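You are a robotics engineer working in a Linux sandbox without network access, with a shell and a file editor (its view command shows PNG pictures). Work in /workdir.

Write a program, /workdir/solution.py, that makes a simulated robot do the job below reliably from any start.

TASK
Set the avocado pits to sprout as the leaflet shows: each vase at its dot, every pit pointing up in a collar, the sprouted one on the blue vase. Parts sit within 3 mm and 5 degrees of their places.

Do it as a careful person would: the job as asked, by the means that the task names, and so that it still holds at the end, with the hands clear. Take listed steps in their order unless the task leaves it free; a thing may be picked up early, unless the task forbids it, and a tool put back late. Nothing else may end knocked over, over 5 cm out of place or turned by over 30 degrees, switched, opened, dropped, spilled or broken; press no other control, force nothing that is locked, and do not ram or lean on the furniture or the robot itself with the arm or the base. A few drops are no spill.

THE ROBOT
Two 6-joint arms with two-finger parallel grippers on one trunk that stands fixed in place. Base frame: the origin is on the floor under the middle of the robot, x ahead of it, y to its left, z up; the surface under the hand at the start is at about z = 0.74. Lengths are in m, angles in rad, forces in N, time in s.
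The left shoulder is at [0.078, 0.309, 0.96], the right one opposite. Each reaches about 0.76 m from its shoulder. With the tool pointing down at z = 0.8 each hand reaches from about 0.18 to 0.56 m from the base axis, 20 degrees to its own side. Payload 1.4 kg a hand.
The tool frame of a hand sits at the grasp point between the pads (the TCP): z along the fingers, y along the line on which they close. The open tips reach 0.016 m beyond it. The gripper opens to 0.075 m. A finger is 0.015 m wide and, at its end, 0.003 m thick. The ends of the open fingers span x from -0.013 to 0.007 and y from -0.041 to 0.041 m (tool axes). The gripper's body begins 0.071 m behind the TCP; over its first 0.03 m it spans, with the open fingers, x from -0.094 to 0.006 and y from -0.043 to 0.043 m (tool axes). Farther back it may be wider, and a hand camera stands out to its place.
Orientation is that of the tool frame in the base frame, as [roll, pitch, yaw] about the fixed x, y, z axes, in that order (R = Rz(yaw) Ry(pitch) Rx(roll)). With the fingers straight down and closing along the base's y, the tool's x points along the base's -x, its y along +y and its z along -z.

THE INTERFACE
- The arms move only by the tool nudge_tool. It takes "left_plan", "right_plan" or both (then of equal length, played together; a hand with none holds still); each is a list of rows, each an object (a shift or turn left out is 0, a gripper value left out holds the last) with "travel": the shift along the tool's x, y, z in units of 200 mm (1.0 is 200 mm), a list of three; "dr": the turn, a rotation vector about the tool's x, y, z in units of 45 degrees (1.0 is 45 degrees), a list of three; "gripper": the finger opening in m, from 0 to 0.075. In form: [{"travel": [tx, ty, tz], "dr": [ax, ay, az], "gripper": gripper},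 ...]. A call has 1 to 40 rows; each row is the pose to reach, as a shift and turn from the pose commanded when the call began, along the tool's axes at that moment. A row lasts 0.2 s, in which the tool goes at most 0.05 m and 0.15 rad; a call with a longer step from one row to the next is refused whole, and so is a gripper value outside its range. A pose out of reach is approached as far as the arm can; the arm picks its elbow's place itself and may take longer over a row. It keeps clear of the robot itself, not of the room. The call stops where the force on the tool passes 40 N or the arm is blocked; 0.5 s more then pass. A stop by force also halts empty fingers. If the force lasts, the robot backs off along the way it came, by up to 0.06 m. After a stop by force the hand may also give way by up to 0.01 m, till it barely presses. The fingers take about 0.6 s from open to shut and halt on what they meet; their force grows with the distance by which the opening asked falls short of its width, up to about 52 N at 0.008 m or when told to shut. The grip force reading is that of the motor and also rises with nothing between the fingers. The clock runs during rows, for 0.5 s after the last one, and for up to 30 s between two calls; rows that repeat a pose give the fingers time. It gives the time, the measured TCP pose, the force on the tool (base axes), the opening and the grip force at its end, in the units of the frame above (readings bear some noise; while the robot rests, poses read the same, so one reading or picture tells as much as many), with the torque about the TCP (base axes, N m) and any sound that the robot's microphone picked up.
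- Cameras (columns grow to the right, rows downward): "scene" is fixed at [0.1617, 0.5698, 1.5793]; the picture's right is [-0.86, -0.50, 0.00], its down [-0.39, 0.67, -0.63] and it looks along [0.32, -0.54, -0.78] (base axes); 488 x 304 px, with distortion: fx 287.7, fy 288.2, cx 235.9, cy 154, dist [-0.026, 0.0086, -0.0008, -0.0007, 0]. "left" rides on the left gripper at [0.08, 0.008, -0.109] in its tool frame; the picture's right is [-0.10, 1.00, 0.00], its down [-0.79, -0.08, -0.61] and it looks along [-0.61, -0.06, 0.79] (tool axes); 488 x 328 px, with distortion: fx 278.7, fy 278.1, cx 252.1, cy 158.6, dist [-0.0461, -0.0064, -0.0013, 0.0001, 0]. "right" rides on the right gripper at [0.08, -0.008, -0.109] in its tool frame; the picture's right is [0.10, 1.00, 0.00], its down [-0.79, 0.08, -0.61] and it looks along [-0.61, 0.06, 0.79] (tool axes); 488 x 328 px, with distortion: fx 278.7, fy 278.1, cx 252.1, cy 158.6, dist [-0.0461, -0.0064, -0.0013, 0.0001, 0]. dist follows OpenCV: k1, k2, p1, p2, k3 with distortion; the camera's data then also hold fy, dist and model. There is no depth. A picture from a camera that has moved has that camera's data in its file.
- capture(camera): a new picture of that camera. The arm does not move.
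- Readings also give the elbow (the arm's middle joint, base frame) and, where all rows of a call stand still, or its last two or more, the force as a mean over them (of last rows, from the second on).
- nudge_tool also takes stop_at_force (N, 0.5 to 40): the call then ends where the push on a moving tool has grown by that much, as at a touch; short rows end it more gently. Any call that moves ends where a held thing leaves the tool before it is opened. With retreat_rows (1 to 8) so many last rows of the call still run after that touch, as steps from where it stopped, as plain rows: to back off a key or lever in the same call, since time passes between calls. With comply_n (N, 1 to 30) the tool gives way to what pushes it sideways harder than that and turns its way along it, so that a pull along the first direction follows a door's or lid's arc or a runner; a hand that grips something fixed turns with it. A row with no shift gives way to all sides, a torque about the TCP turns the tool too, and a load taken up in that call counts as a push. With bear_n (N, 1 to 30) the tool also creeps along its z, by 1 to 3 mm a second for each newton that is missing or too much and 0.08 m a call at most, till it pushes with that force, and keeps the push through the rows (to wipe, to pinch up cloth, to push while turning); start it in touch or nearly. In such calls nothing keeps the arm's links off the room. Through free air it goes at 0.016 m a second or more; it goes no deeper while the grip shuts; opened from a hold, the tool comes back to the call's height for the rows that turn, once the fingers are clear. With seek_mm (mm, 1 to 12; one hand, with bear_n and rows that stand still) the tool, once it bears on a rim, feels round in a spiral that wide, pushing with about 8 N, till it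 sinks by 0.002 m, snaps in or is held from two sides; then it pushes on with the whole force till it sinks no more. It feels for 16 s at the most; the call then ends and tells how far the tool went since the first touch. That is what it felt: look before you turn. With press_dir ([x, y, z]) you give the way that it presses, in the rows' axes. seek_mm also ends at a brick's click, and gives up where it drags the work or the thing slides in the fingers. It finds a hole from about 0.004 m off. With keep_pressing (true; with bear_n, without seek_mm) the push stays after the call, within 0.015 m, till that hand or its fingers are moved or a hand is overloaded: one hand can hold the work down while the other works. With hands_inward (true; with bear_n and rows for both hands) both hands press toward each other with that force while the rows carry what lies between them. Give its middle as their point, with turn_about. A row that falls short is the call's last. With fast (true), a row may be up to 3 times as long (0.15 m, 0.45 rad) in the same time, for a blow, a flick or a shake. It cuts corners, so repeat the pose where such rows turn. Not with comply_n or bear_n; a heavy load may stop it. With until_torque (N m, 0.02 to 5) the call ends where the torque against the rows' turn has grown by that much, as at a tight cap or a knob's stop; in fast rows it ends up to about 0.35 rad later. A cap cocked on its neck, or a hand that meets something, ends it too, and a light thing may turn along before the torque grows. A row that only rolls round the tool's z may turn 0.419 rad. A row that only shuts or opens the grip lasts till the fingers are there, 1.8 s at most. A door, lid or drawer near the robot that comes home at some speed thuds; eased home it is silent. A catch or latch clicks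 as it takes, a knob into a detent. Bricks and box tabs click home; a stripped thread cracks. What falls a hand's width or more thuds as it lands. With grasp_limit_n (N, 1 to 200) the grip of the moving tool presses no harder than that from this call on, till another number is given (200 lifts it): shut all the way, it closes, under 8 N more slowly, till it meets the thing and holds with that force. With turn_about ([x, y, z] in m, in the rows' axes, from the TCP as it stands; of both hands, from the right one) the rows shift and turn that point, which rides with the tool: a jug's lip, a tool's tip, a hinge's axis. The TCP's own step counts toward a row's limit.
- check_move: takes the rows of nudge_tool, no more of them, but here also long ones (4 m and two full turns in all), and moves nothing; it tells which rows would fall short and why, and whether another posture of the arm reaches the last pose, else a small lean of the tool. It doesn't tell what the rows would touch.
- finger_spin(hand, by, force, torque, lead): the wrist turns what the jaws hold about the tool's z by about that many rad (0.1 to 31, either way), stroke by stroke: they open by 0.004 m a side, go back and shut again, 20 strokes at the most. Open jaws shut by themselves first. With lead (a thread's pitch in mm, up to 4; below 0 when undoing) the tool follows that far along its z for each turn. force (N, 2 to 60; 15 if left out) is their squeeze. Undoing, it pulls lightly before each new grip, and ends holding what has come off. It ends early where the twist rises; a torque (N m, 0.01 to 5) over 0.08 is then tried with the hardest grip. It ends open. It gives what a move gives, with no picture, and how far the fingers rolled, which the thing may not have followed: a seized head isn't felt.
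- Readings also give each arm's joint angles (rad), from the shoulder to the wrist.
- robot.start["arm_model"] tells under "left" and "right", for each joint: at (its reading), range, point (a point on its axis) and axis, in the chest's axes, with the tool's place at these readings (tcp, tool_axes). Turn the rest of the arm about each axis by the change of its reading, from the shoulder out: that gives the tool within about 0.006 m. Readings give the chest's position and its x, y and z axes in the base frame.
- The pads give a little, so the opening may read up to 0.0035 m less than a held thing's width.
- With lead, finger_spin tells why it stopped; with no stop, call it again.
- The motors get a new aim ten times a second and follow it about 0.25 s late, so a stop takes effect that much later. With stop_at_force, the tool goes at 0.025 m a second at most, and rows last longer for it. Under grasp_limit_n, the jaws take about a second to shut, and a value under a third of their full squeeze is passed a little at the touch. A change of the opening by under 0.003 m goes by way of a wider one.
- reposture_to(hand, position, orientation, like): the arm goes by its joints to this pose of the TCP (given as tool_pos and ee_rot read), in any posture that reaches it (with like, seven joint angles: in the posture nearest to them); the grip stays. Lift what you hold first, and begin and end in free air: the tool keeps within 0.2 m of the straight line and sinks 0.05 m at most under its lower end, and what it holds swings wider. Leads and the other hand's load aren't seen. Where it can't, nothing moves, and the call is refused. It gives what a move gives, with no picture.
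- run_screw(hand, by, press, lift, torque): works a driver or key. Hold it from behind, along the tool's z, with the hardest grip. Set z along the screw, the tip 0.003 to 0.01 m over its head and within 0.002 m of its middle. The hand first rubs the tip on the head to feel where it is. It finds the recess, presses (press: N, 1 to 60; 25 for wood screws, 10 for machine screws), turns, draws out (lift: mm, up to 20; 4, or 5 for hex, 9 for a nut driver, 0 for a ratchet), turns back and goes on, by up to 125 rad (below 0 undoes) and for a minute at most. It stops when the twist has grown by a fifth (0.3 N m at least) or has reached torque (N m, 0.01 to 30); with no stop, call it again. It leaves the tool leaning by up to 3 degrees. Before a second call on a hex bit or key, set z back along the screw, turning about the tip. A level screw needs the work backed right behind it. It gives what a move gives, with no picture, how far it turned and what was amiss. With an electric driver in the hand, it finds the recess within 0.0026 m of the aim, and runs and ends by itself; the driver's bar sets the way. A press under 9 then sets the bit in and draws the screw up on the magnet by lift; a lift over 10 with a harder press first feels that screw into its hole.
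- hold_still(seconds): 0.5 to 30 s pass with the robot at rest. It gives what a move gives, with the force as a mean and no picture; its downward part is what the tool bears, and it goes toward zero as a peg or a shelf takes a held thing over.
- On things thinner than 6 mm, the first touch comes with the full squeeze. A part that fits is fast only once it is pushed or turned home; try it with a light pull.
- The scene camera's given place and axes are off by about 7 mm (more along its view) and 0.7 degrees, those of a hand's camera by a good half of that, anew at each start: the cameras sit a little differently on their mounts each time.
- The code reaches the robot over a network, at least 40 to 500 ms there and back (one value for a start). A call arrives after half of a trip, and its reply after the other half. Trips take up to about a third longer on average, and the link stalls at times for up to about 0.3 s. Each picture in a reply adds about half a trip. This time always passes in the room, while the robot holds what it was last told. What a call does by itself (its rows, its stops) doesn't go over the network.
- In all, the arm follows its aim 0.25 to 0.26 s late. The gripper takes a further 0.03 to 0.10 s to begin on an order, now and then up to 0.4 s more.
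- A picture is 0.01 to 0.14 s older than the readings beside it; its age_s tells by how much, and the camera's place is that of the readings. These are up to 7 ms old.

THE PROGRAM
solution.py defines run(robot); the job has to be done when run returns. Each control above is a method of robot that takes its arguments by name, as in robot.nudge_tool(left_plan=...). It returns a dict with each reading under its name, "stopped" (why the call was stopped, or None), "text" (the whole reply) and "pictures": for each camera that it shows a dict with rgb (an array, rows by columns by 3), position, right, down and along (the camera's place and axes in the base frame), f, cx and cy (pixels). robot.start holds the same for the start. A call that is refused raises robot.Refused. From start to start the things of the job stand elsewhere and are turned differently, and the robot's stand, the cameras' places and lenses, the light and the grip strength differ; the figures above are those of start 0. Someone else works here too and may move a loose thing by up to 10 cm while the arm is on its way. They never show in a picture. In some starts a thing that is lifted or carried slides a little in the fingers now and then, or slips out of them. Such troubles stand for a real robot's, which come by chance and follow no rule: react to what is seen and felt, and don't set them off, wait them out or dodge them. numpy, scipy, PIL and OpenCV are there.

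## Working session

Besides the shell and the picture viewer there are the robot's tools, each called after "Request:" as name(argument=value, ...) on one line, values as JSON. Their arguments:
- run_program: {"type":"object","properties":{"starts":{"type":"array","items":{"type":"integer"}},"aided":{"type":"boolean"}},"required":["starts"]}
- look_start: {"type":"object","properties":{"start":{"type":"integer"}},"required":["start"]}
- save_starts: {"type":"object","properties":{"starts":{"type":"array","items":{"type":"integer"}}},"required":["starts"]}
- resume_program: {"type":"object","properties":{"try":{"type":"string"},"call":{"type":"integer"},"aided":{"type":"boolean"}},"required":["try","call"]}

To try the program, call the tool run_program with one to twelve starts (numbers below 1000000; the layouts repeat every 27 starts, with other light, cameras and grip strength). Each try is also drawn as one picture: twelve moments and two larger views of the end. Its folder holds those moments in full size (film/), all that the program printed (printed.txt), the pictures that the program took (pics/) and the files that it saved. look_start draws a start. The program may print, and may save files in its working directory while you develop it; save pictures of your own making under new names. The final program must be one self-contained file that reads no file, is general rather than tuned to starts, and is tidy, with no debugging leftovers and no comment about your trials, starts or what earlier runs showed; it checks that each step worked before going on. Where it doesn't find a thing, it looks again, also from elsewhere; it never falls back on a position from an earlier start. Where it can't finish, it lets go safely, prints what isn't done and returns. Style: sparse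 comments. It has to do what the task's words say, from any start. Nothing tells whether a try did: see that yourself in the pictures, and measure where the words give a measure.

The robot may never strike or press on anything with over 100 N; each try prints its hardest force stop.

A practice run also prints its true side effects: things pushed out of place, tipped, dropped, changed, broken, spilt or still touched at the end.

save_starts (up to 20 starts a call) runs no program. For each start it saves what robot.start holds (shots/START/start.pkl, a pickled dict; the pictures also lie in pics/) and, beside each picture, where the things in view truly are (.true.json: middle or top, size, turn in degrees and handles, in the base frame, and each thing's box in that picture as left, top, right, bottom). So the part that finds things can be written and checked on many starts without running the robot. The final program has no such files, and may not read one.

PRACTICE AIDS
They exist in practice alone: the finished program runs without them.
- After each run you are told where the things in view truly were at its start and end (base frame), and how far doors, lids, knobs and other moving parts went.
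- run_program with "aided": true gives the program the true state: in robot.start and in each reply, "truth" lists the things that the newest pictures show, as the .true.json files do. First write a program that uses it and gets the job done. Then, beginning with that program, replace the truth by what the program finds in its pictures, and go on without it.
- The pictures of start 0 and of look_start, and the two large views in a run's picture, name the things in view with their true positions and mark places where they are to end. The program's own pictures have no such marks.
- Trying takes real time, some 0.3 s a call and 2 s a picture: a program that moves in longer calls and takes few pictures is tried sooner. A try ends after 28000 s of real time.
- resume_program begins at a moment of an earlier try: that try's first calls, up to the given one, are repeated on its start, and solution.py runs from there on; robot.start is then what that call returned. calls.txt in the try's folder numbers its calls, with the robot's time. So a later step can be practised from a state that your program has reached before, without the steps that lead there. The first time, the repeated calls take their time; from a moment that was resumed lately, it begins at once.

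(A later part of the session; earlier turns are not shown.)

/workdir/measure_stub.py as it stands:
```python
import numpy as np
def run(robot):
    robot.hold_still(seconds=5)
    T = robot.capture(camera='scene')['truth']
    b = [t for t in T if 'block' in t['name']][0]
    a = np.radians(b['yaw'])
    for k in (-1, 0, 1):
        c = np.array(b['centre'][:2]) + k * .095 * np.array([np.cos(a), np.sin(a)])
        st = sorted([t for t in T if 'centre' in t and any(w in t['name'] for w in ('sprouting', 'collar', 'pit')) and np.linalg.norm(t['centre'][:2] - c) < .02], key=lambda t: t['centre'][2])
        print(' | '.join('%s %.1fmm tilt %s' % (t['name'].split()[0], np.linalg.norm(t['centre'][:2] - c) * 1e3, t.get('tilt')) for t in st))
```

Request:
resume_program(try="051_start1020", call=329, aided=true)

```text
start 1020: the program ran to its end; ended at 559 s after 2 calls; force stops 0; side effects: none; picture: runs/053_start1020/film.png
truly, at the start (base frame, m): stone vase block middle [0.555, 0.15, 0.767], turned -90.0 degrees; orange sprouting vase middle [0.503, 0.469, 0.787], turned -64.0 degrees; white pit collar middle [0.336, 0.24, 0.753], turned 89.0 degrees; plain avocado pit middle [0.445, -0.06, 0.781], turned -90.0 degrees; green sprouting vase middle [0.381, 0.345, 0.797], turned 105.0 degrees; white pit collar middle [0.379, 0.168, 0.765], turned -2.0 degrees; plain avocado pit middle [0.525, -0.125, 0.781], turned -90.0 degrees; blue sprouting vase middle [0.565, 0.377, 0.807], turned -25.0 degrees; white pit collar middle [0.357, 0.019, 0.759], turned -24.0 degrees; sprouted avocado pit middle [0.606, -0.06, 0.801], turned -90.0 degrees; short slate board middle [0.525, 0.15, 0.751], turned -90.0 degrees
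truly, at the end (base frame, m): stone vase block middle [0.555, 0.15, 0.767], turned -90.0 degrees; orange sprouting vase middle [0.555, 0.246, 0.799], turned -90.0 degrees; white pit collar middle [0.556, 0.15, 0.857], turned 111.0 degrees; plain avocado pit middle [0.556, 0.245, 0.858], turned -56.0 degrees; green sprouting vase middle [0.555, 0.15, 0.809], turned 79.0 degrees; white pit collar middle [0.556, 0.245, 0.837], turned 12.0 degrees; plain avocado pit middle [0.556, 0.15, 0.878], turned -68.0 degrees; blue sprouting vase middle [0.554, 0.056, 0.819], turned -56.0 degrees; white pit collar middle [0.554, 0.057, 0.877], turned -139.0 degrees; sprouted avocado pit middle [0.554, 0.057, 0.919], turned -74.0 degrees
orange 1.0mm tilt 0 | white 1.0mm tilt 0 | plain 1.0mm tilt 0
green 0.0mm tilt 0 | white 1.0mm tilt 0 | plain 1.0mm tilt 0
blue 1.4mm tilt 0 | white 2.2mm tilt 0 | sprouted 2.2mm tilt 2
```

Request:
resume_program(try="051_start1021", call=452, aided=true)

```text
start 1021: the program ran to its end; ended at 889 s after 2 calls; force stops 0; side effects: none; picture: runs/054_start1021/film.png
truly, at the start (base frame, m): stone vase block middle [0.612, 0.046, 0.767], turned 79.0 degrees; orange sprouting vase middle [0.494, 0.329, 0.787], turned 42.0 degrees; white pit collar middle [0.356, 0.184, 0.754], turned -166.0 degrees; plain avocado pit middle [0.445, -0.16, 0.781], turned -90.0 degrees; green sprouting vase middle [0.41, 0.3, 0.797], turned -111.0 degrees; white pit collar middle [0.386, 0.012, 0.765], turned -89.0 degrees; plain avocado pit middle [0.526, -0.225, 0.781], turned -90.0 degrees; blue sprouting vase middle [0.612, 0.368, 0.807], turned 128.0 degrees; white pit collar middle [0.384, -0.071, 0.765], turned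 -140.0 degrees; sprouted avocado pit middle [0.606, -0.16, 0.801], turned -90.0 degrees; red tape gun middle [0.374, 0.719, 0.769], turned 10.0 degrees
truly, at the end (base frame, m): stone vase block middle [0.612, 0.046, 0.767], turned 79.0 degrees; orange sprouting vase middle [0.595, -0.048, 0.799], turned 69.0 degrees; white pit collar middle [0.63, 0.14, 0.877], turned 159.0 degrees; plain avocado pit middle [0.595, -0.047, 0.858], turned -70.0 degrees; green sprouting vase middle [0.613, 0.046, 0.809], turned -115.0 degrees; white pit collar middle [0.595, -0.047, 0.837], turned -102.0 degrees; plain avocado pit middle [0.614, 0.047, 0.878], turned -82.0 degrees; blue sprouting vase middle [0.629, 0.14, 0.819], turned 102.0 degrees; white pit collar middle [0.613, 0.047, 0.857], turned -114.0 degrees; sprouted avocado pit middle [0.63, 0.141, 0.919], turned -76.0 degrees; red tape gun middle [0.374, 0.719, 0.769], turned 10.0 degrees
orange 1.4mm tilt 0 | white 1.2mm tilt 0 | plain 1.2mm tilt 2
green 1.0mm tilt 0 | white 1.4mm tilt 0 | plain 2.2mm tilt 1
blue 1.4mm tilt 0 | white 0.8mm tilt 0 | sprouted 1.8mm tilt 2
```

Request:
resume_program(try="051_start1022", call=354, aided=true)

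```text
start 1022: the program ran to its end; ended at 629 s after 2 calls; force stops 0; side effects: none; picture: runs/055_start1022/film.png
truly, at the start (base frame, m): stone vase block middle [0.551, 0.103, 0.767], turned -90.0 degrees; orange sprouting vase middle [0.54, 0.408, 0.787], turned 173.0 degrees; white pit collar middle [0.406, 0.227, 0.765], turned 165.0 degrees; plain avocado pit middle [0.443, -0.108, 0.781], turned -90.0 degrees; green sprouting vase middle [0.497, 0.313, 0.797], turned -90.0 degrees; white pit collar middle [0.354, 0.052, 0.754], turned -86.0 degrees; plain avocado pit middle [0.523, -0.173, 0.781], turned -90.0 degrees; blue sprouting vase middle [0.64, 0.34, 0.807], turned 134.0 degrees; white pit collar middle [0.432, 0.012, 0.765], turned -90.0 degrees; sprouted avocado pit middle [0.603, -0.107, 0.801], turned -90.0 degrees; red tape gun middle [0.374, 0.769, 0.769], turned 10.0 degrees
truly, at the end (base frame, m): stone vase block middle [0.551, 0.103, 0.767], turned -90.0 degrees; orange sprouting vase middle [0.551, 0.198, 0.799], turned 161.0 degrees; white pit collar middle [0.551, 0.101, 0.857], turned 155.0 degrees; plain avocado pit middle [0.551, 0.197, 0.858], turned -36.0 degrees; green sprouting vase middle [0.552, 0.102, 0.809], turned -112.0 degrees; white pit collar middle [0.553, 0.008, 0.877], turned -106.0 degrees; plain avocado pit middle [0.551, 0.101, 0.878], turned -61.0 degrees; blue sprouting vase middle [0.552, 0.008, 0.819], turned 110.0 degrees; white pit collar middle [0.551, 0.197, 0.837], turned -62.0 degrees; sprouted avocado pit middle [0.553, 0.008, 0.919], turned -80.0 degrees; red tape gun middle [0.374, 0.769, 0.769], turned 10.0 degrees
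orange 0.0mm tilt 0 | white 1.0mm tilt 0 | plain 1.0mm tilt 2
green 1.4mm tilt 0 | white 2.0mm tilt 0 | plain 2.0mm tilt 1
blue 1.0mm tilt 0 | white 2.0mm tilt 0 | sprouted 2.0mm tilt 1
```

Request:
resume_program(try="051_start1024", call=370, aided=true)

```text
start 1024: the program ran to its end; ended at 651 s after 2 calls; force stops 0; side effects: none; picture: runs/056_start1024/film.png
truly, at the start (base frame, m): stone vase block middle [0.58, 0.058, 0.767], turned -96.0 degrees; orange sprouting vase middle [0.481, 0.328, 0.787], turned -69.0 degrees; white pit collar middle [0.44, 0.057, 0.765], turned 139.0 degrees; plain avocado pit middle [0.445, -0.21, 0.781], turned -90.0 degrees; green sprouting vase middle [0.299, 0.227, 0.764], turned -94.0 degrees; white pit collar middle [0.357, 0.03, 0.754], turned 180.0 degrees; plain avocado pit middle [0.525, -0.275, 0.781], turned -90.0 degrees; blue sprouting vase middle [0.598, 0.324, 0.807], turned 47.0 degrees; white pit collar middle [0.422, -0.059, 0.765], turned 11.0 degrees; sprouted avocado pit middle [0.606, -0.21, 0.801], turned -90.0 degrees; short slate board middle [0.525, 0.0, 0.751], turned -90.0 degrees
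truly, at the end (base frame, m): stone vase block middle [0.58, 0.058, 0.767], turned -96.0 degrees; orange sprouting vase middle [0.591, 0.153, 0.799], turned -85.0 degrees; white pit collar middle [0.591, 0.152, 0.837], turned 154.0 degrees; plain avocado pit middle [0.591, 0.153, 0.858], turned -56.0 degrees; green sprouting vase middle [0.581, 0.058, 0.809], turned 145.0 degrees; white pit collar middle [0.568, -0.037, 0.877], turned -173.0 degrees; plain avocado pit middle [0.58, 0.059, 0.878], turned -54.0 degrees; blue sprouting vase middle [0.569, -0.037, 0.819], turned 16.0 degrees; white pit collar middle [0.58, 0.059, 0.857], turned 33.0 degrees; sprouted avocado pit middle [0.569, -0.037, 0.919], turned -74.0 degrees
orange 1.2mm tilt 0 | white 1.2mm tilt 0 | plain 1.2mm tilt 1
green 1.0mm tilt 0 | white 1.0mm tilt 0 | plain 1.0mm tilt 1
blue 1.2mm tilt 0 | white 2.1mm tilt 0 | sprouted 1.2mm tilt 1
```

Request:
resume_program(try="051_start1025", call=402, aided=true)

```text
start 1025: the program ran to its end; ended at 758 s after 2 calls; force stops 0; side effects: none; picture: runs/057_start1025/film.png
truly, at the start (base frame, m): stone vase block middle [0.555, 0.05, 0.767], turned -90.0 degrees; orange sprouting vase middle [0.589, 0.408, 0.775], turned -150.0 degrees; white pit collar middle [0.442, 0.162, 0.765], turned -162.0 degrees; plain avocado pit middle [0.445, -0.16, 0.781], turned -90.0 degrees; green sprouting vase middle [0.493, 0.276, 0.797], turned 140.0 degrees; white pit collar middle [0.354, 0.133, 0.759], turned 31.0 degrees; plain avocado pit middle [0.525, -0.225, 0.781], turned -90.0 degrees; blue sprouting vase middle [0.749, 0.387, 0.764], turned -86.0 degrees; white pit collar middle [0.448, -0.028, 0.765],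 turned 178.0 degrees; sprouted avocado pit middle [0.606, -0.16, 0.801], turned -90.0 degrees; red tape gun middle [0.374, 0.719, 0.769], turned 10.0 degrees
truly, at the end (base frame, m): stone vase block middle [0.555, 0.05, 0.767], turned -90.0 degrees; orange sprouting vase middle [0.555, 0.145, 0.799], turned -178.0 degrees; white pit collar middle [0.555, 0.05, 0.857], turned -169.0 degrees; plain avocado pit middle [0.556, 0.145, 0.858], turned -55.0 degrees; green sprouting vase middle [0.556, 0.05, 0.809], turned 113.0 degrees; white pit collar middle [0.556, -0.045, 0.877], turned -96.0 degrees; plain avocado pit middle [0.556, 0.05, 0.878], turned -63.0 degrees; blue sprouting vase middle [0.555, -0.045, 0.819], turned -38.0 degrees; white pit collar middle [0.556, 0.145, 0.837], turned -160.0 degrees; sprouted avocado pit middle [0.555, -0.045, 0.919], turned -68.0 degrees; red tape gun middle [0.374, 0.719, 0.769], turned 10.0 degrees
truly, parts that move: brown carton right top flap turns from 90 (shut) to 0 (open) degrees: -0 at the start, -0 to -0 on the way, -0 at the end; brown carton right wall turns from 90 (shut) to 0 (open) degrees: 2 at the start, 2 to 2 on the way, 2 at the end; brown carton back top flap turns from 90 (shut) to 0 (open) degrees: 0 at the start, 0 to 0 on the way, 0 at the end; brown carton back wall turns from 90 (shut) to 0 (open) degrees: 178 at the start, 178 to 178 on the way, 178 at the end
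orange 0.0mm tilt 0 | white 1.0mm tilt 0 | plain 1.0mm tilt 1
green 1.0mm tilt 0 | white 0.0mm tilt 0 | plain 1.0mm tilt 1
blue 0.0mm tilt 0 | white 1.0mm tilt 0 | sprouted 0.0mm tilt 1
```

Request:
resume_program(try="051_start1026", call=505, aided=true)

```text
start 1026: the program ran to its end; ended at 969 s after 2 calls; force stops 0; side effects: none; picture: runs/058_start1026/film.png
truly, at the start (base frame, m): stone vase block middle [0.664, -0.007, 0.767], turned 84.0 degrees; orange sprouting vase middle [0.512, 0.235, 0.787], turned 92.0 degrees; white pit collar middle [0.497, 0.07, 0.765], turned -23.0 degrees; green sprouting vase middle [0.391, 0.1, 0.785], turned 157.0 degrees; white pit collar middle [0.384, -0.015, 0.753], turned -131.0 degrees; plain avocado pit middle [0.576, -0.321, 0.781], turned -90.0 degrees; blue sprouting vase middle [0.583, 0.377, 0.764], turned -178.0 degrees; white pit collar middle [0.406, -0.156, 0.754], turned -19.0 degrees; sprouted avocado pit middle [0.656, -0.255, 0.801], turned -90.0 degrees; red tape gun middle [0.424, 0.619, 0.769], turned 10.0 degrees; brown carton right bottom flap middle [0.265, 0.79, 0.744], turned to -0.0 degrees (shut 90.0, open 0.0); brown carton right wall middle [0.35, 0.79, 0.744], turned to 2.0 degrees (shut 90.0, open 0.0); brown carton back bottom flap middle [0.261, 0.825, 0.751], turned to 0.0 degrees (shut 90.0, open 0.0); brown carton right top flap middle [0.435, 0.79, 0.744], turned to -0.0 degrees (shut 90.0, open 0.0)
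truly, at the end (base frame, m): stone vase block middle [0.664, -0.007, 0.767], turned 84.0 degrees; orange sprouting vase middle [0.653, -0.103, 0.799], turned 50.0 degrees; white pit collar middle [0.653, -0.104, 0.837], turned -45.0 degrees; plain avocado pit middle [0.664, -0.007, 0.878], turned -73.0 degrees; green sprouting vase middle [0.665, -0.007, 0.809], turned 127.0 degrees; white pit collar middle [0.664, -0.007, 0.857], turned -144.0 degrees; plain avocado pit middle [0.653, -0.104, 0.858], turned -73.0 degrees; blue sprouting vase middle [0.675, 0.086, 0.819], turned 47.0 degrees; white pit collar middle [0.675, 0.087, 0.877], turned -27.0 degrees; sprouted avocado pit middle [0.674, 0.087, 0.919], turned -86.0 degrees; red tape gun middle [0.424, 0.619, 0.769], turned 10.0 degrees; brown carton right bottom flap middle [0.265, 0.79, 0.744], turned to -0.0 degrees (shut 90.0, open 0.0)
truly, parts that move: brown carton right bottom flap turns from 90 (shut) to 0 (open) degrees: -0 at the start, -0 to -0 on the way, -0 at the end; brown carton right wall turns from 90 (shut) to 0 (open) degrees: 2 at the start, 2 to 2 on the way, 2 at the end; brown carton back bottom flap turns from 90 (shut) to 0 (open) degrees: 0 at the start, 0 to 0 on the way, 0 at the end; brown carton right top flap turns from 90 (shut) to 0 (open) degrees: -0 at the start, -0 to -0 on the way, -0 at the end
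orange 1.9mm tilt 0 | white 2.7mm tilt 0 | plain 2.7mm tilt 2
green 1.0mm tilt 0 | white 0.0mm tilt 0 | plain 0.0mm tilt 2
blue 1.8mm tilt 0 | white 1.2mm tilt 0 | sprouted 0.5mm tilt 3
```

Request:
resume_program(try="052_start1012", call=360, aided=true)

```text
start 1012: the program ran to its end; ended at 696 s after 2 calls; force stops 0; side effects: none; picture: runs/059_start1012/film.png
truly, at the start (base frame, m): stone vase block middle [0.63, -0.002, 0.767], turned 110.0 degrees; orange sprouting vase middle [0.521, 0.289, 0.787], turned 86.0 degrees; white pit collar middle [0.496, 0.107, 0.765], turned 103.0 degrees; plain avocado pit middle [0.495, -0.21, 0.781], turned -90.0 degrees; green sprouting vase middle [0.452, 0.196, 0.797], turned -150.0 degrees; white pit collar middle [0.388, 0.034, 0.753], turned -54.0 degrees; plain avocado pit middle [0.576, -0.275, 0.781], turned -90.0 degrees; blue sprouting vase middle [0.683, 0.261, 0.807], turned 171.0 degrees; white pit collar middle [0.389, -0.124, 0.753], turned 4.0 degrees; sprouted avocado pit middle [0.656, -0.21, 0.801], turned -90.0 degrees; red tape gun middle [0.424, 0.669, 0.769], turned 10.0 degrees
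truly, at the end (base frame, m): stone vase block middle [0.63, -0.002, 0.767], turned 110.0 degrees; orange sprouting vase middle [0.662, -0.092, 0.799], turned 53.0 degrees; white pit collar middle [0.662, -0.091, 0.837], turned 85.0 degrees; plain avocado pit middle [0.662, -0.091, 0.858], turned -91.0 degrees; green sprouting vase middle [0.629, -0.002, 0.809], turned -173.0 degrees; white pit collar middle [0.629, -0.004, 0.857], turned -41.0 degrees; plain avocado pit middle [0.629, -0.003, 0.878], turned -63.0 degrees; blue sprouting vase middle [0.597, 0.088, 0.819], turned 150.0 degrees; white pit collar middle [0.597, 0.089, 0.877], turned 23.0 degrees; sprouted avocado pit middle [0.597, 0.089, 0.919], turned -74.0 degrees; red tape gun middle [0.424, 0.669, 0.769], turned 10.0 degrees
orange 0.9mm tilt 0 | white 0.6mm tilt 0 | plain 0.6mm tilt 0
green 1.0mm tilt 0 | white 2.2mm tilt 0 | plain 1.4mm tilt 1
blue 0.9mm tilt 0 | white 1.8mm tilt 0 | sprouted 1.8mm tilt 1
```

Request:
resume_program(try="052_start1013", call=365, aided=true)

```text
start 1013: the program ran to its end; ended at 622 s after 2 calls; force stops 0; side effects: none; picture: runs/060_start1013/film.png
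truly, at the start (base frame, m): stone vase block middle [0.558, -0.018, 0.767], turned 96.0 degrees; orange sprouting vase middle [0.525, 0.27, 0.787], turned -90.0 degrees; white pit collar middle [0.343, 0.138, 0.753], turned 67.0 degrees; plain avocado pit middle [0.445, -0.21, 0.781], turned -90.0 degrees; green sprouting vase middle [0.469, 0.203, 0.797], turned -168.0 degrees; white pit collar middle [0.435, 0.033, 0.765], turned 47.0 degrees; plain avocado pit middle [0.525, -0.275, 0.781], turned -90.0 degrees; blue sprouting vase middle [0.579, 0.365, 0.795], turned -153.0 degrees; white pit collar middle [0.42, -0.093, 0.765], turned 169.0 degrees; sprouted avocado pit middle [0.606, -0.21, 0.801], turned -90.0 degrees; short slate board middle [0.525, 0.0, 0.751], turned -90.0 degrees
truly, at the end (base frame, m): stone vase block middle [0.558, -0.018, 0.767], turned 96.0 degrees; orange sprouting vase middle [0.568, -0.113, 0.799], turned -99.0 degrees; white pit collar middle [0.548, 0.075, 0.877], turned 63.0 degrees; plain avocado pit middle [0.558, -0.019, 0.878], turned -71.0 degrees; green sprouting vase middle [0.558, -0.018, 0.809], turned 169.0 degrees; white pit collar middle [0.557, -0.019, 0.857], turned 37.0 degrees; plain avocado pit middle [0.569, -0.112, 0.858], turned -75.0 degrees; blue sprouting vase middle [0.548, 0.077, 0.819], turned 172.0 degrees; white pit collar middle [0.569, -0.112, 0.837], turned 160.0 degrees; sprouted avocado pit middle [0.549, 0.076, 0.919], turned -85.0 degrees
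orange 0.5mm tilt 0 | white 1.2mm tilt 0 | plain 1.2mm tilt 1
green 0.0mm tilt 0 | white 1.4mm tilt 0 | plain 1.0mm tilt 3
blue 0.5mm tilt 0 | white 1.5mm tilt 0 | sprouted 1.0mm tilt 1
```

Request:
resume_program(try="052_start1014", call=559, aided=true)

```text
start 1014: the program ran to its end; ended at 1162 s after 2 calls; force stops 0; side effects: none; picture: runs/061_start1014/film.png
truly, at the start (base frame, m): stone vase block middle [0.555, 0.05, 0.767], turned -90.0 degrees; orange sprouting vase middle [0.571, 0.375, 0.787], turned 21.0 degrees; white pit collar middle [0.435, 0.14, 0.765], turned -90.0 degrees; plain avocado pit middle [0.445, -0.16, 0.781], turned -90.0 degrees; green sprouting vase middle [0.428, 0.214, 0.797], turned 133.0 degrees; white pit collar middle [0.349, 0.119, 0.753], turned -104.0 degrees; plain avocado pit middle [0.526, -0.225, 0.781], turned -90.0 degrees; blue sprouting vase middle [0.759, 0.28, 0.764], turned -94.0 degrees; white pit collar middle [0.399, -0.027, 0.765], turned 162.0 degrees; sprouted avocado pit middle [0.606, -0.16, 0.801], turned -90.0 degrees; red tape gun middle [0.374, 0.719, 0.769], turned 10.0 degrees
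truly, at the end (base frame, m): stone vase block middle [0.555, 0.05, 0.767], turned -90.0 degrees; orange sprouting vase middle [0.555, 0.145, 0.799], turned 11.0 degrees; white pit collar middle [0.556, 0.146, 0.837], turned -86.0 degrees; plain avocado pit middle [0.556, 0.146, 0.858], turned -24.0 degrees; green sprouting vase middle [0.556, 0.051, 0.809], turned 115.0 degrees; white pit collar middle [0.554, -0.044, 0.877], turned -102.0 degrees; plain avocado pit middle [0.556, 0.049, 0.878], turned -67.0 degrees; blue sprouting vase middle [0.554, -0.045, 0.819], turned -132.0 degrees; white pit collar middle [0.556, 0.049, 0.857], turned 175.0 degrees; sprouted avocado pit middle [0.554, -0.045, 0.919], turned -104.0 degrees; red tape gun middle [0.374, 0.719, 0.769], turned 10.0 degrees
orange 0.0mm tilt 0 | white 1.4mm tilt 0 | plain 1.4mm tilt 1
green 1.4mm tilt 0 | white 1.4mm tilt 0 | plain 1.4mm tilt 1
blue 1.0mm tilt 0 | white 1.4mm tilt 0 | sprouted 1.0mm tilt 1
```

```bash
cd /workdir; cp final_v1.py solution.py; md5sum solution.py
```

```text
32c1a6e8a549b565f2f47a42a111915e  solution.py
```

```bash
cd /workdir; md5sum solution.py final_v1.py runs/052_start1014/solution.py; python -m py_compile solution.py && echo compiles; grep -nE "dbg|open\(|pickle|truth|imwrite|sys\.path" solution.py; grep -n "print(" solution.py
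```

```text
32c1a6e8a549b565f2f47a42a111915e  solution.py
32c1a6e8a549b565f2f47a42a111915e  final_v1.py
32c1a6e8a549b565f2f47a42a111915e  runs/052_start1014/solution.py
compiles
2174:            print('Stopped:', trouble)
2176:    print('Not in place: ' + ', '.join(left) if left else 'All three pits are set to sprout.')
```

```bash
cd /workdir; cp measure_stub.py solution.py
```

```text
(no output)
```

Request:
resume_program(try="051_start1015", call=427, aided=true)

```text
start 1015: the program ran to its end; ended at 776 s after 2 calls; force stops 0; side effects: none; picture: runs/062_start1015/film.png
truly, at the start (base frame, m): stone vase block middle [0.552, -0.01, 0.767], turned -100.0 degrees; orange sprouting vase middle [0.526, 0.273, 0.787], turned -149.0 degrees; white pit collar middle [0.424, 0.115, 0.765], turned 178.0 degrees; plain avocado pit middle [0.438, -0.204, 0.781], turned -87.0 degrees; green sprouting vase middle [0.376, 0.209, 0.797], turned 107.0 degrees; white pit collar middle [0.318, 0.054, 0.753], turned -106.0 degrees; plain avocado pit middle [0.522, -0.264, 0.781], turned -87.0 degrees; blue sprouting vase middle [0.69, 0.297, 0.791], turned 116.0 degrees; white pit collar middle [0.377, -0.103, 0.765], turned -164.0 degrees; sprouted avocado pit middle [0.598, -0.195, 0.801], turned -87.0 degrees; red tape gun middle [0.374, 0.669, 0.769], turned 10.0 degrees; short slate board middle [0.506, 0.01, 0.751], turned -87.0 degrees
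truly, at the end (base frame, m): stone vase block middle [0.552, -0.01, 0.767], turned -100.0 degrees; orange sprouting vase middle [0.569, 0.083, 0.799], turned -170.0 degrees; white pit collar middle [0.552, -0.01, 0.857], turned 158.0 degrees; plain avocado pit middle [0.57, 0.083, 0.858], turned -58.0 degrees; green sprouting vase middle [0.553, -0.01, 0.809], turned 77.0 degrees; white pit collar middle [0.536, -0.102, 0.877], turned -131.0 degrees; plain avocado pit middle [0.552, -0.01, 0.878], turned -93.0 degrees; blue sprouting vase middle [0.535, -0.103, 0.819], turned 88.0 degrees; white pit collar middle [0.57, 0.084, 0.837], turned -134.0 degrees; sprouted avocado pit middle [0.536, -0.102, 0.919], turned -49.0 degrees; red tape gun middle [0.374, 0.669, 0.769], turned 10.0 degrees
orange 0.8mm tilt 0 | white 1.6mm tilt 0 | plain 1.6mm tilt 2
green 1.0mm tilt 0 | white 0.0mm tilt 0 | plain 0.0mm tilt 2
blue 0.8mm tilt 0 | white 1.6mm tilt 0 | sprouted 1.6mm tilt 1
```

Request:
resume_program(try="051_start1016", call=406, aided=true)

```text
start 1016: the program ran to its end; ended at 806 s after 2 calls; force stops 0; side effects: none; picture: runs/063_start1016/film.png
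truly, at the start (base frame, m): stone vase block middle [0.555, 0.05, 0.767], turned -90.0 degrees; orange sprouting vase middle [0.528, 0.3, 0.787], turned 58.0 degrees; white pit collar middle [0.357, 0.147, 0.759], turned 155.0 degrees; plain avocado pit middle [0.445, -0.16, 0.781], turned -90.0 degrees; green sprouting vase middle [0.447, 0.284, 0.797], turned 66.0 degrees; white pit collar middle [0.414, 0.007, 0.765], turned 7.0 degrees; plain avocado pit middle [0.526, -0.225, 0.781], turned -90.0 degrees; blue sprouting vase middle [0.587, 0.404, 0.795], turned -166.0 degrees; white pit collar middle [0.34, -0.021, 0.753], turned 83.0 degrees; sprouted avocado pit middle [0.606, -0.16, 0.801], turned -90.0 degrees; short slate board middle [0.525, 0.05, 0.751], turned -90.0 degrees
truly, at the end (base frame, m): stone vase block middle [0.555, 0.05, 0.767], turned -90.0 degrees; orange sprouting vase middle [0.554, 0.145, 0.799], turned 50.0 degrees; white pit collar middle [0.555, -0.045, 0.877], turned 31.0 degrees; plain avocado pit middle [0.556, 0.145, 0.858], turned -118.0 degrees; green sprouting vase middle [0.556, 0.049, 0.809], turned 39.0 degrees; white pit collar middle [0.556, 0.145, 0.837], turned 29.0 degrees; plain avocado pit middle [0.555, 0.05, 0.878], turned -64.0 degrees; blue sprouting vase middle [0.556, -0.045, 0.819], turned 163.0 degrees; white pit collar middle [0.555, 0.05, 0.857], turned 80.0 degrees; sprouted avocado pit middle [0.555, -0.045, 0.919], turned -115.0 degrees
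orange 1.0mm tilt 0 | white 1.0mm tilt 0 | plain 1.0mm tilt 3
green 1.4mm tilt 0 | white 0.0mm tilt 0 | plain 0.0mm tilt 0
blue 1.0mm tilt 0 | white 0.0mm tilt 0 | sprouted 0.0mm tilt 1
```

Request:
resume_program(try="051_start1017", call=402, aided=true)

```text
start 1017: the program ran to its end; ended at 674 s after 2 calls; force stops 0; side effects: none; picture: runs/064_start1017/film.png
truly, at the start (base frame, m): stone vase block middle [0.555, 0.05, 0.767], turned -90.0 degrees; orange sprouting vase middle [0.51, 0.261, 0.787], turned -39.0 degrees; white pit collar middle [0.345, 0.186, 0.753], turned -145.0 degrees; plain avocado pit middle [0.445, -0.16, 0.781], turned -90.0 degrees; green sprouting vase middle [0.43, 0.206, 0.797], turned 153.0 degrees; white pit collar middle [0.411, 0.088, 0.765], turned 23.0 degrees; plain avocado pit middle [0.525, -0.225, 0.781], turned -90.0 degrees; blue sprouting vase middle [0.633, 0.371, 0.807], turned -64.0 degrees; white pit collar middle [0.356, -0.072, 0.759], turned 83.0 degrees; sprouted avocado pit middle [0.606, -0.16, 0.801], turned -90.0 degrees; red tape gun middle [0.374, 0.719, 0.769], turned 10.0 degrees
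truly, at the end (base frame, m): stone vase block middle [0.555, 0.05, 0.767], turned -90.0 degrees; orange sprouting vase middle [0.554, 0.145, 0.799], turned -49.0 degrees; white pit collar middle [0.555, 0.144, 0.837], turned -143.0 degrees; plain avocado pit middle [0.555, 0.144, 0.858], turned -28.0 degrees; green sprouting vase middle [0.555, 0.05, 0.809], turned 132.0 degrees; white pit collar middle [0.554, -0.046, 0.877], turned -16.0 degrees; plain avocado pit middle [0.555, 0.05, 0.878], turned -67.0 degrees; blue sprouting vase middle [0.554, -0.045, 0.819], turned -100.0 degrees; white pit collar middle [0.555, 0.05, 0.857], turned -152.0 degrees; sprouted avocado pit middle [0.554, -0.046, 0.919], turned -78.0 degrees; red tape gun middle [0.374, 0.719, 0.769], turned 10.0 degrees
orange 1.0mm tilt 0 | white 1.0mm tilt 0 | plain 1.0mm tilt 1
green 0.0mm tilt 0 | white 0.0mm tilt 0 | plain 0.0mm tilt 0
blue 1.0mm tilt 0 | white 1.4mm tilt 0 | sprouted 1.4mm tilt 1
```

Request:
resume_program(try="051_start1018", call=603, aided=true)

```text
start 1018: the program ran to its end; ended at 979 s after 2 calls; force stops 0; side effects: none; picture: runs/065_start1018/film.png
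truly, at the start (base frame, m): stone vase block middle [0.595, 0.092, 0.767], turned -78.0 degrees; orange sprouting vase middle [0.572, 0.444, 0.764], turned -177.0 degrees; white pit collar middle [0.338, 0.222, 0.753], turned -33.0 degrees; plain avocado pit middle [0.439, -0.16, 0.781], turned -91.0 degrees; green sprouting vase middle [0.452, 0.279, 0.797], turned 144.0 degrees; white pit collar middle [0.391, 0.115, 0.765], turned -80.0 degrees; plain avocado pit middle [0.518, -0.226, 0.781], turned -91.0 degrees; blue sprouting vase middle [0.615, 0.318, 0.807], turned -91.0 degrees; white pit collar middle [0.403, -0.028, 0.765], turned -154.0 degrees; sprouted avocado pit middle [0.6, -0.162, 0.801], turned -91.0 degrees; red tape gun middle [0.374, 0.719, 0.769], turned 10.0 degrees
truly, at the end (base frame, m): stone vase block middle [0.595, 0.093, 0.767], turned -78.0 degrees; orange sprouting vase middle [0.576, 0.185, 0.799], turned 107.0 degrees; white pit collar middle [0.615, -0.001, 0.877], turned -48.0 degrees; plain avocado pit middle [0.577, 0.186, 0.858], turned -53.0 degrees; green sprouting vase middle [0.596, 0.092, 0.809], turned 127.0 degrees; white pit collar middle [0.596, 0.092, 0.857], turned -72.0 degrees; plain avocado pit middle [0.596, 0.093, 0.878], turned -98.0 degrees; blue sprouting vase middle [0.615, 0.0, 0.819], turned -100.0 degrees; white pit collar middle [0.577, 0.186, 0.837], turned -125.0 degrees; sprouted avocado pit middle [0.616, -0.001, 0.919], turned -77.0 degrees; red tape gun middle [0.374, 0.719, 0.769], turned 10.0 degrees
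orange 1.2mm tilt 0 | white 1.8mm tilt 0 | plain 1.8mm tilt 2
green 1.4mm tilt 0 | white 1.4mm tilt 0 | plain 1.0mm tilt 3
blue 0.3mm tilt 0 | white 1.1mm tilt 0 | sprouted 1.6mm tilt 1
```

Request:
resume_program(try="051_start1019", call=421, aided=true)

```text
start 1019: the program ran to its end; ended at 700 s after 2 calls; force stops 0; side effects: none; picture: runs/066_start1019/film.png
truly, at the start (base frame, m): stone vase block middle [0.621, 0.102, 0.767], turned -90.0 degrees; orange sprouting vase middle [0.525, 0.32, 0.787], turned -90.0 degrees; white pit collar middle [0.454, 0.228, 0.765], turned 96.0 degrees; plain avocado pit middle [0.445, -0.16, 0.781], turned -90.0 degrees; green sprouting vase middle [0.31, 0.306, 0.764], turned -91.0 degrees; white pit collar middle [0.46, 0.054, 0.765], turned 142.0 degrees; plain avocado pit middle [0.525, -0.225, 0.781], turned -90.0 degrees; blue sprouting vase middle [0.554, 0.404, 0.795], turned 133.0 degrees; white pit collar middle [0.418, -0.027, 0.765], turned -6.0 degrees; sprouted avocado pit middle [0.606, -0.16, 0.801], turned -90.0 degrees; red tape gun middle [0.374, 0.719, 0.769], turned 10.0 degrees
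truly, at the end (base frame, m): stone vase block middle [0.621, 0.102, 0.767], turned -90.0 degrees; orange sprouting vase middle [0.622, 0.197, 0.799], turned -99.0 degrees; white pit collar middle [0.621, 0.198, 0.837], turned 94.0 degrees; plain avocado pit middle [0.621, 0.198, 0.858], turned -48.0 degrees; green sprouting vase middle [0.622, 0.102, 0.809], turned 97.0 degrees; white pit collar middle [0.622, 0.101, 0.857], turned 154.0 degrees; plain avocado pit middle [0.622, 0.101, 0.878], turned -49.0 degrees; blue sprouting vase middle [0.621, 0.008, 0.819], turned 102.0 degrees; white pit collar middle [0.621, 0.007, 0.877], turned 7.0 degrees; sprouted avocado pit middle [0.621, 0.007, 0.919], turned -72.0 degrees; red tape gun middle [0.374, 0.719, 0.769], turned 10.0 degrees
orange 1.0mm tilt 0 | white 1.0mm tilt 0 | plain 1.0mm tilt 1
green 1.0mm tilt 0 | white 1.4mm tilt 0 | plain 1.4mm tilt 1
blue 1.0mm tilt 0 | white 0.0mm tilt 0 | sprouted 0.0mm tilt 1
```

```bash
cd /workdir; cp final_v1.py solution.py; md5sum solution.py runs/052_start1014/solution.py; wc -l solution.py
```

```text
32c1a6e8a549b565f2f47a42a111915e  solution.py
32c1a6e8a549b565f2f47a42a111915e  runs/052_start1014/solution.py
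2176 solution.py
```

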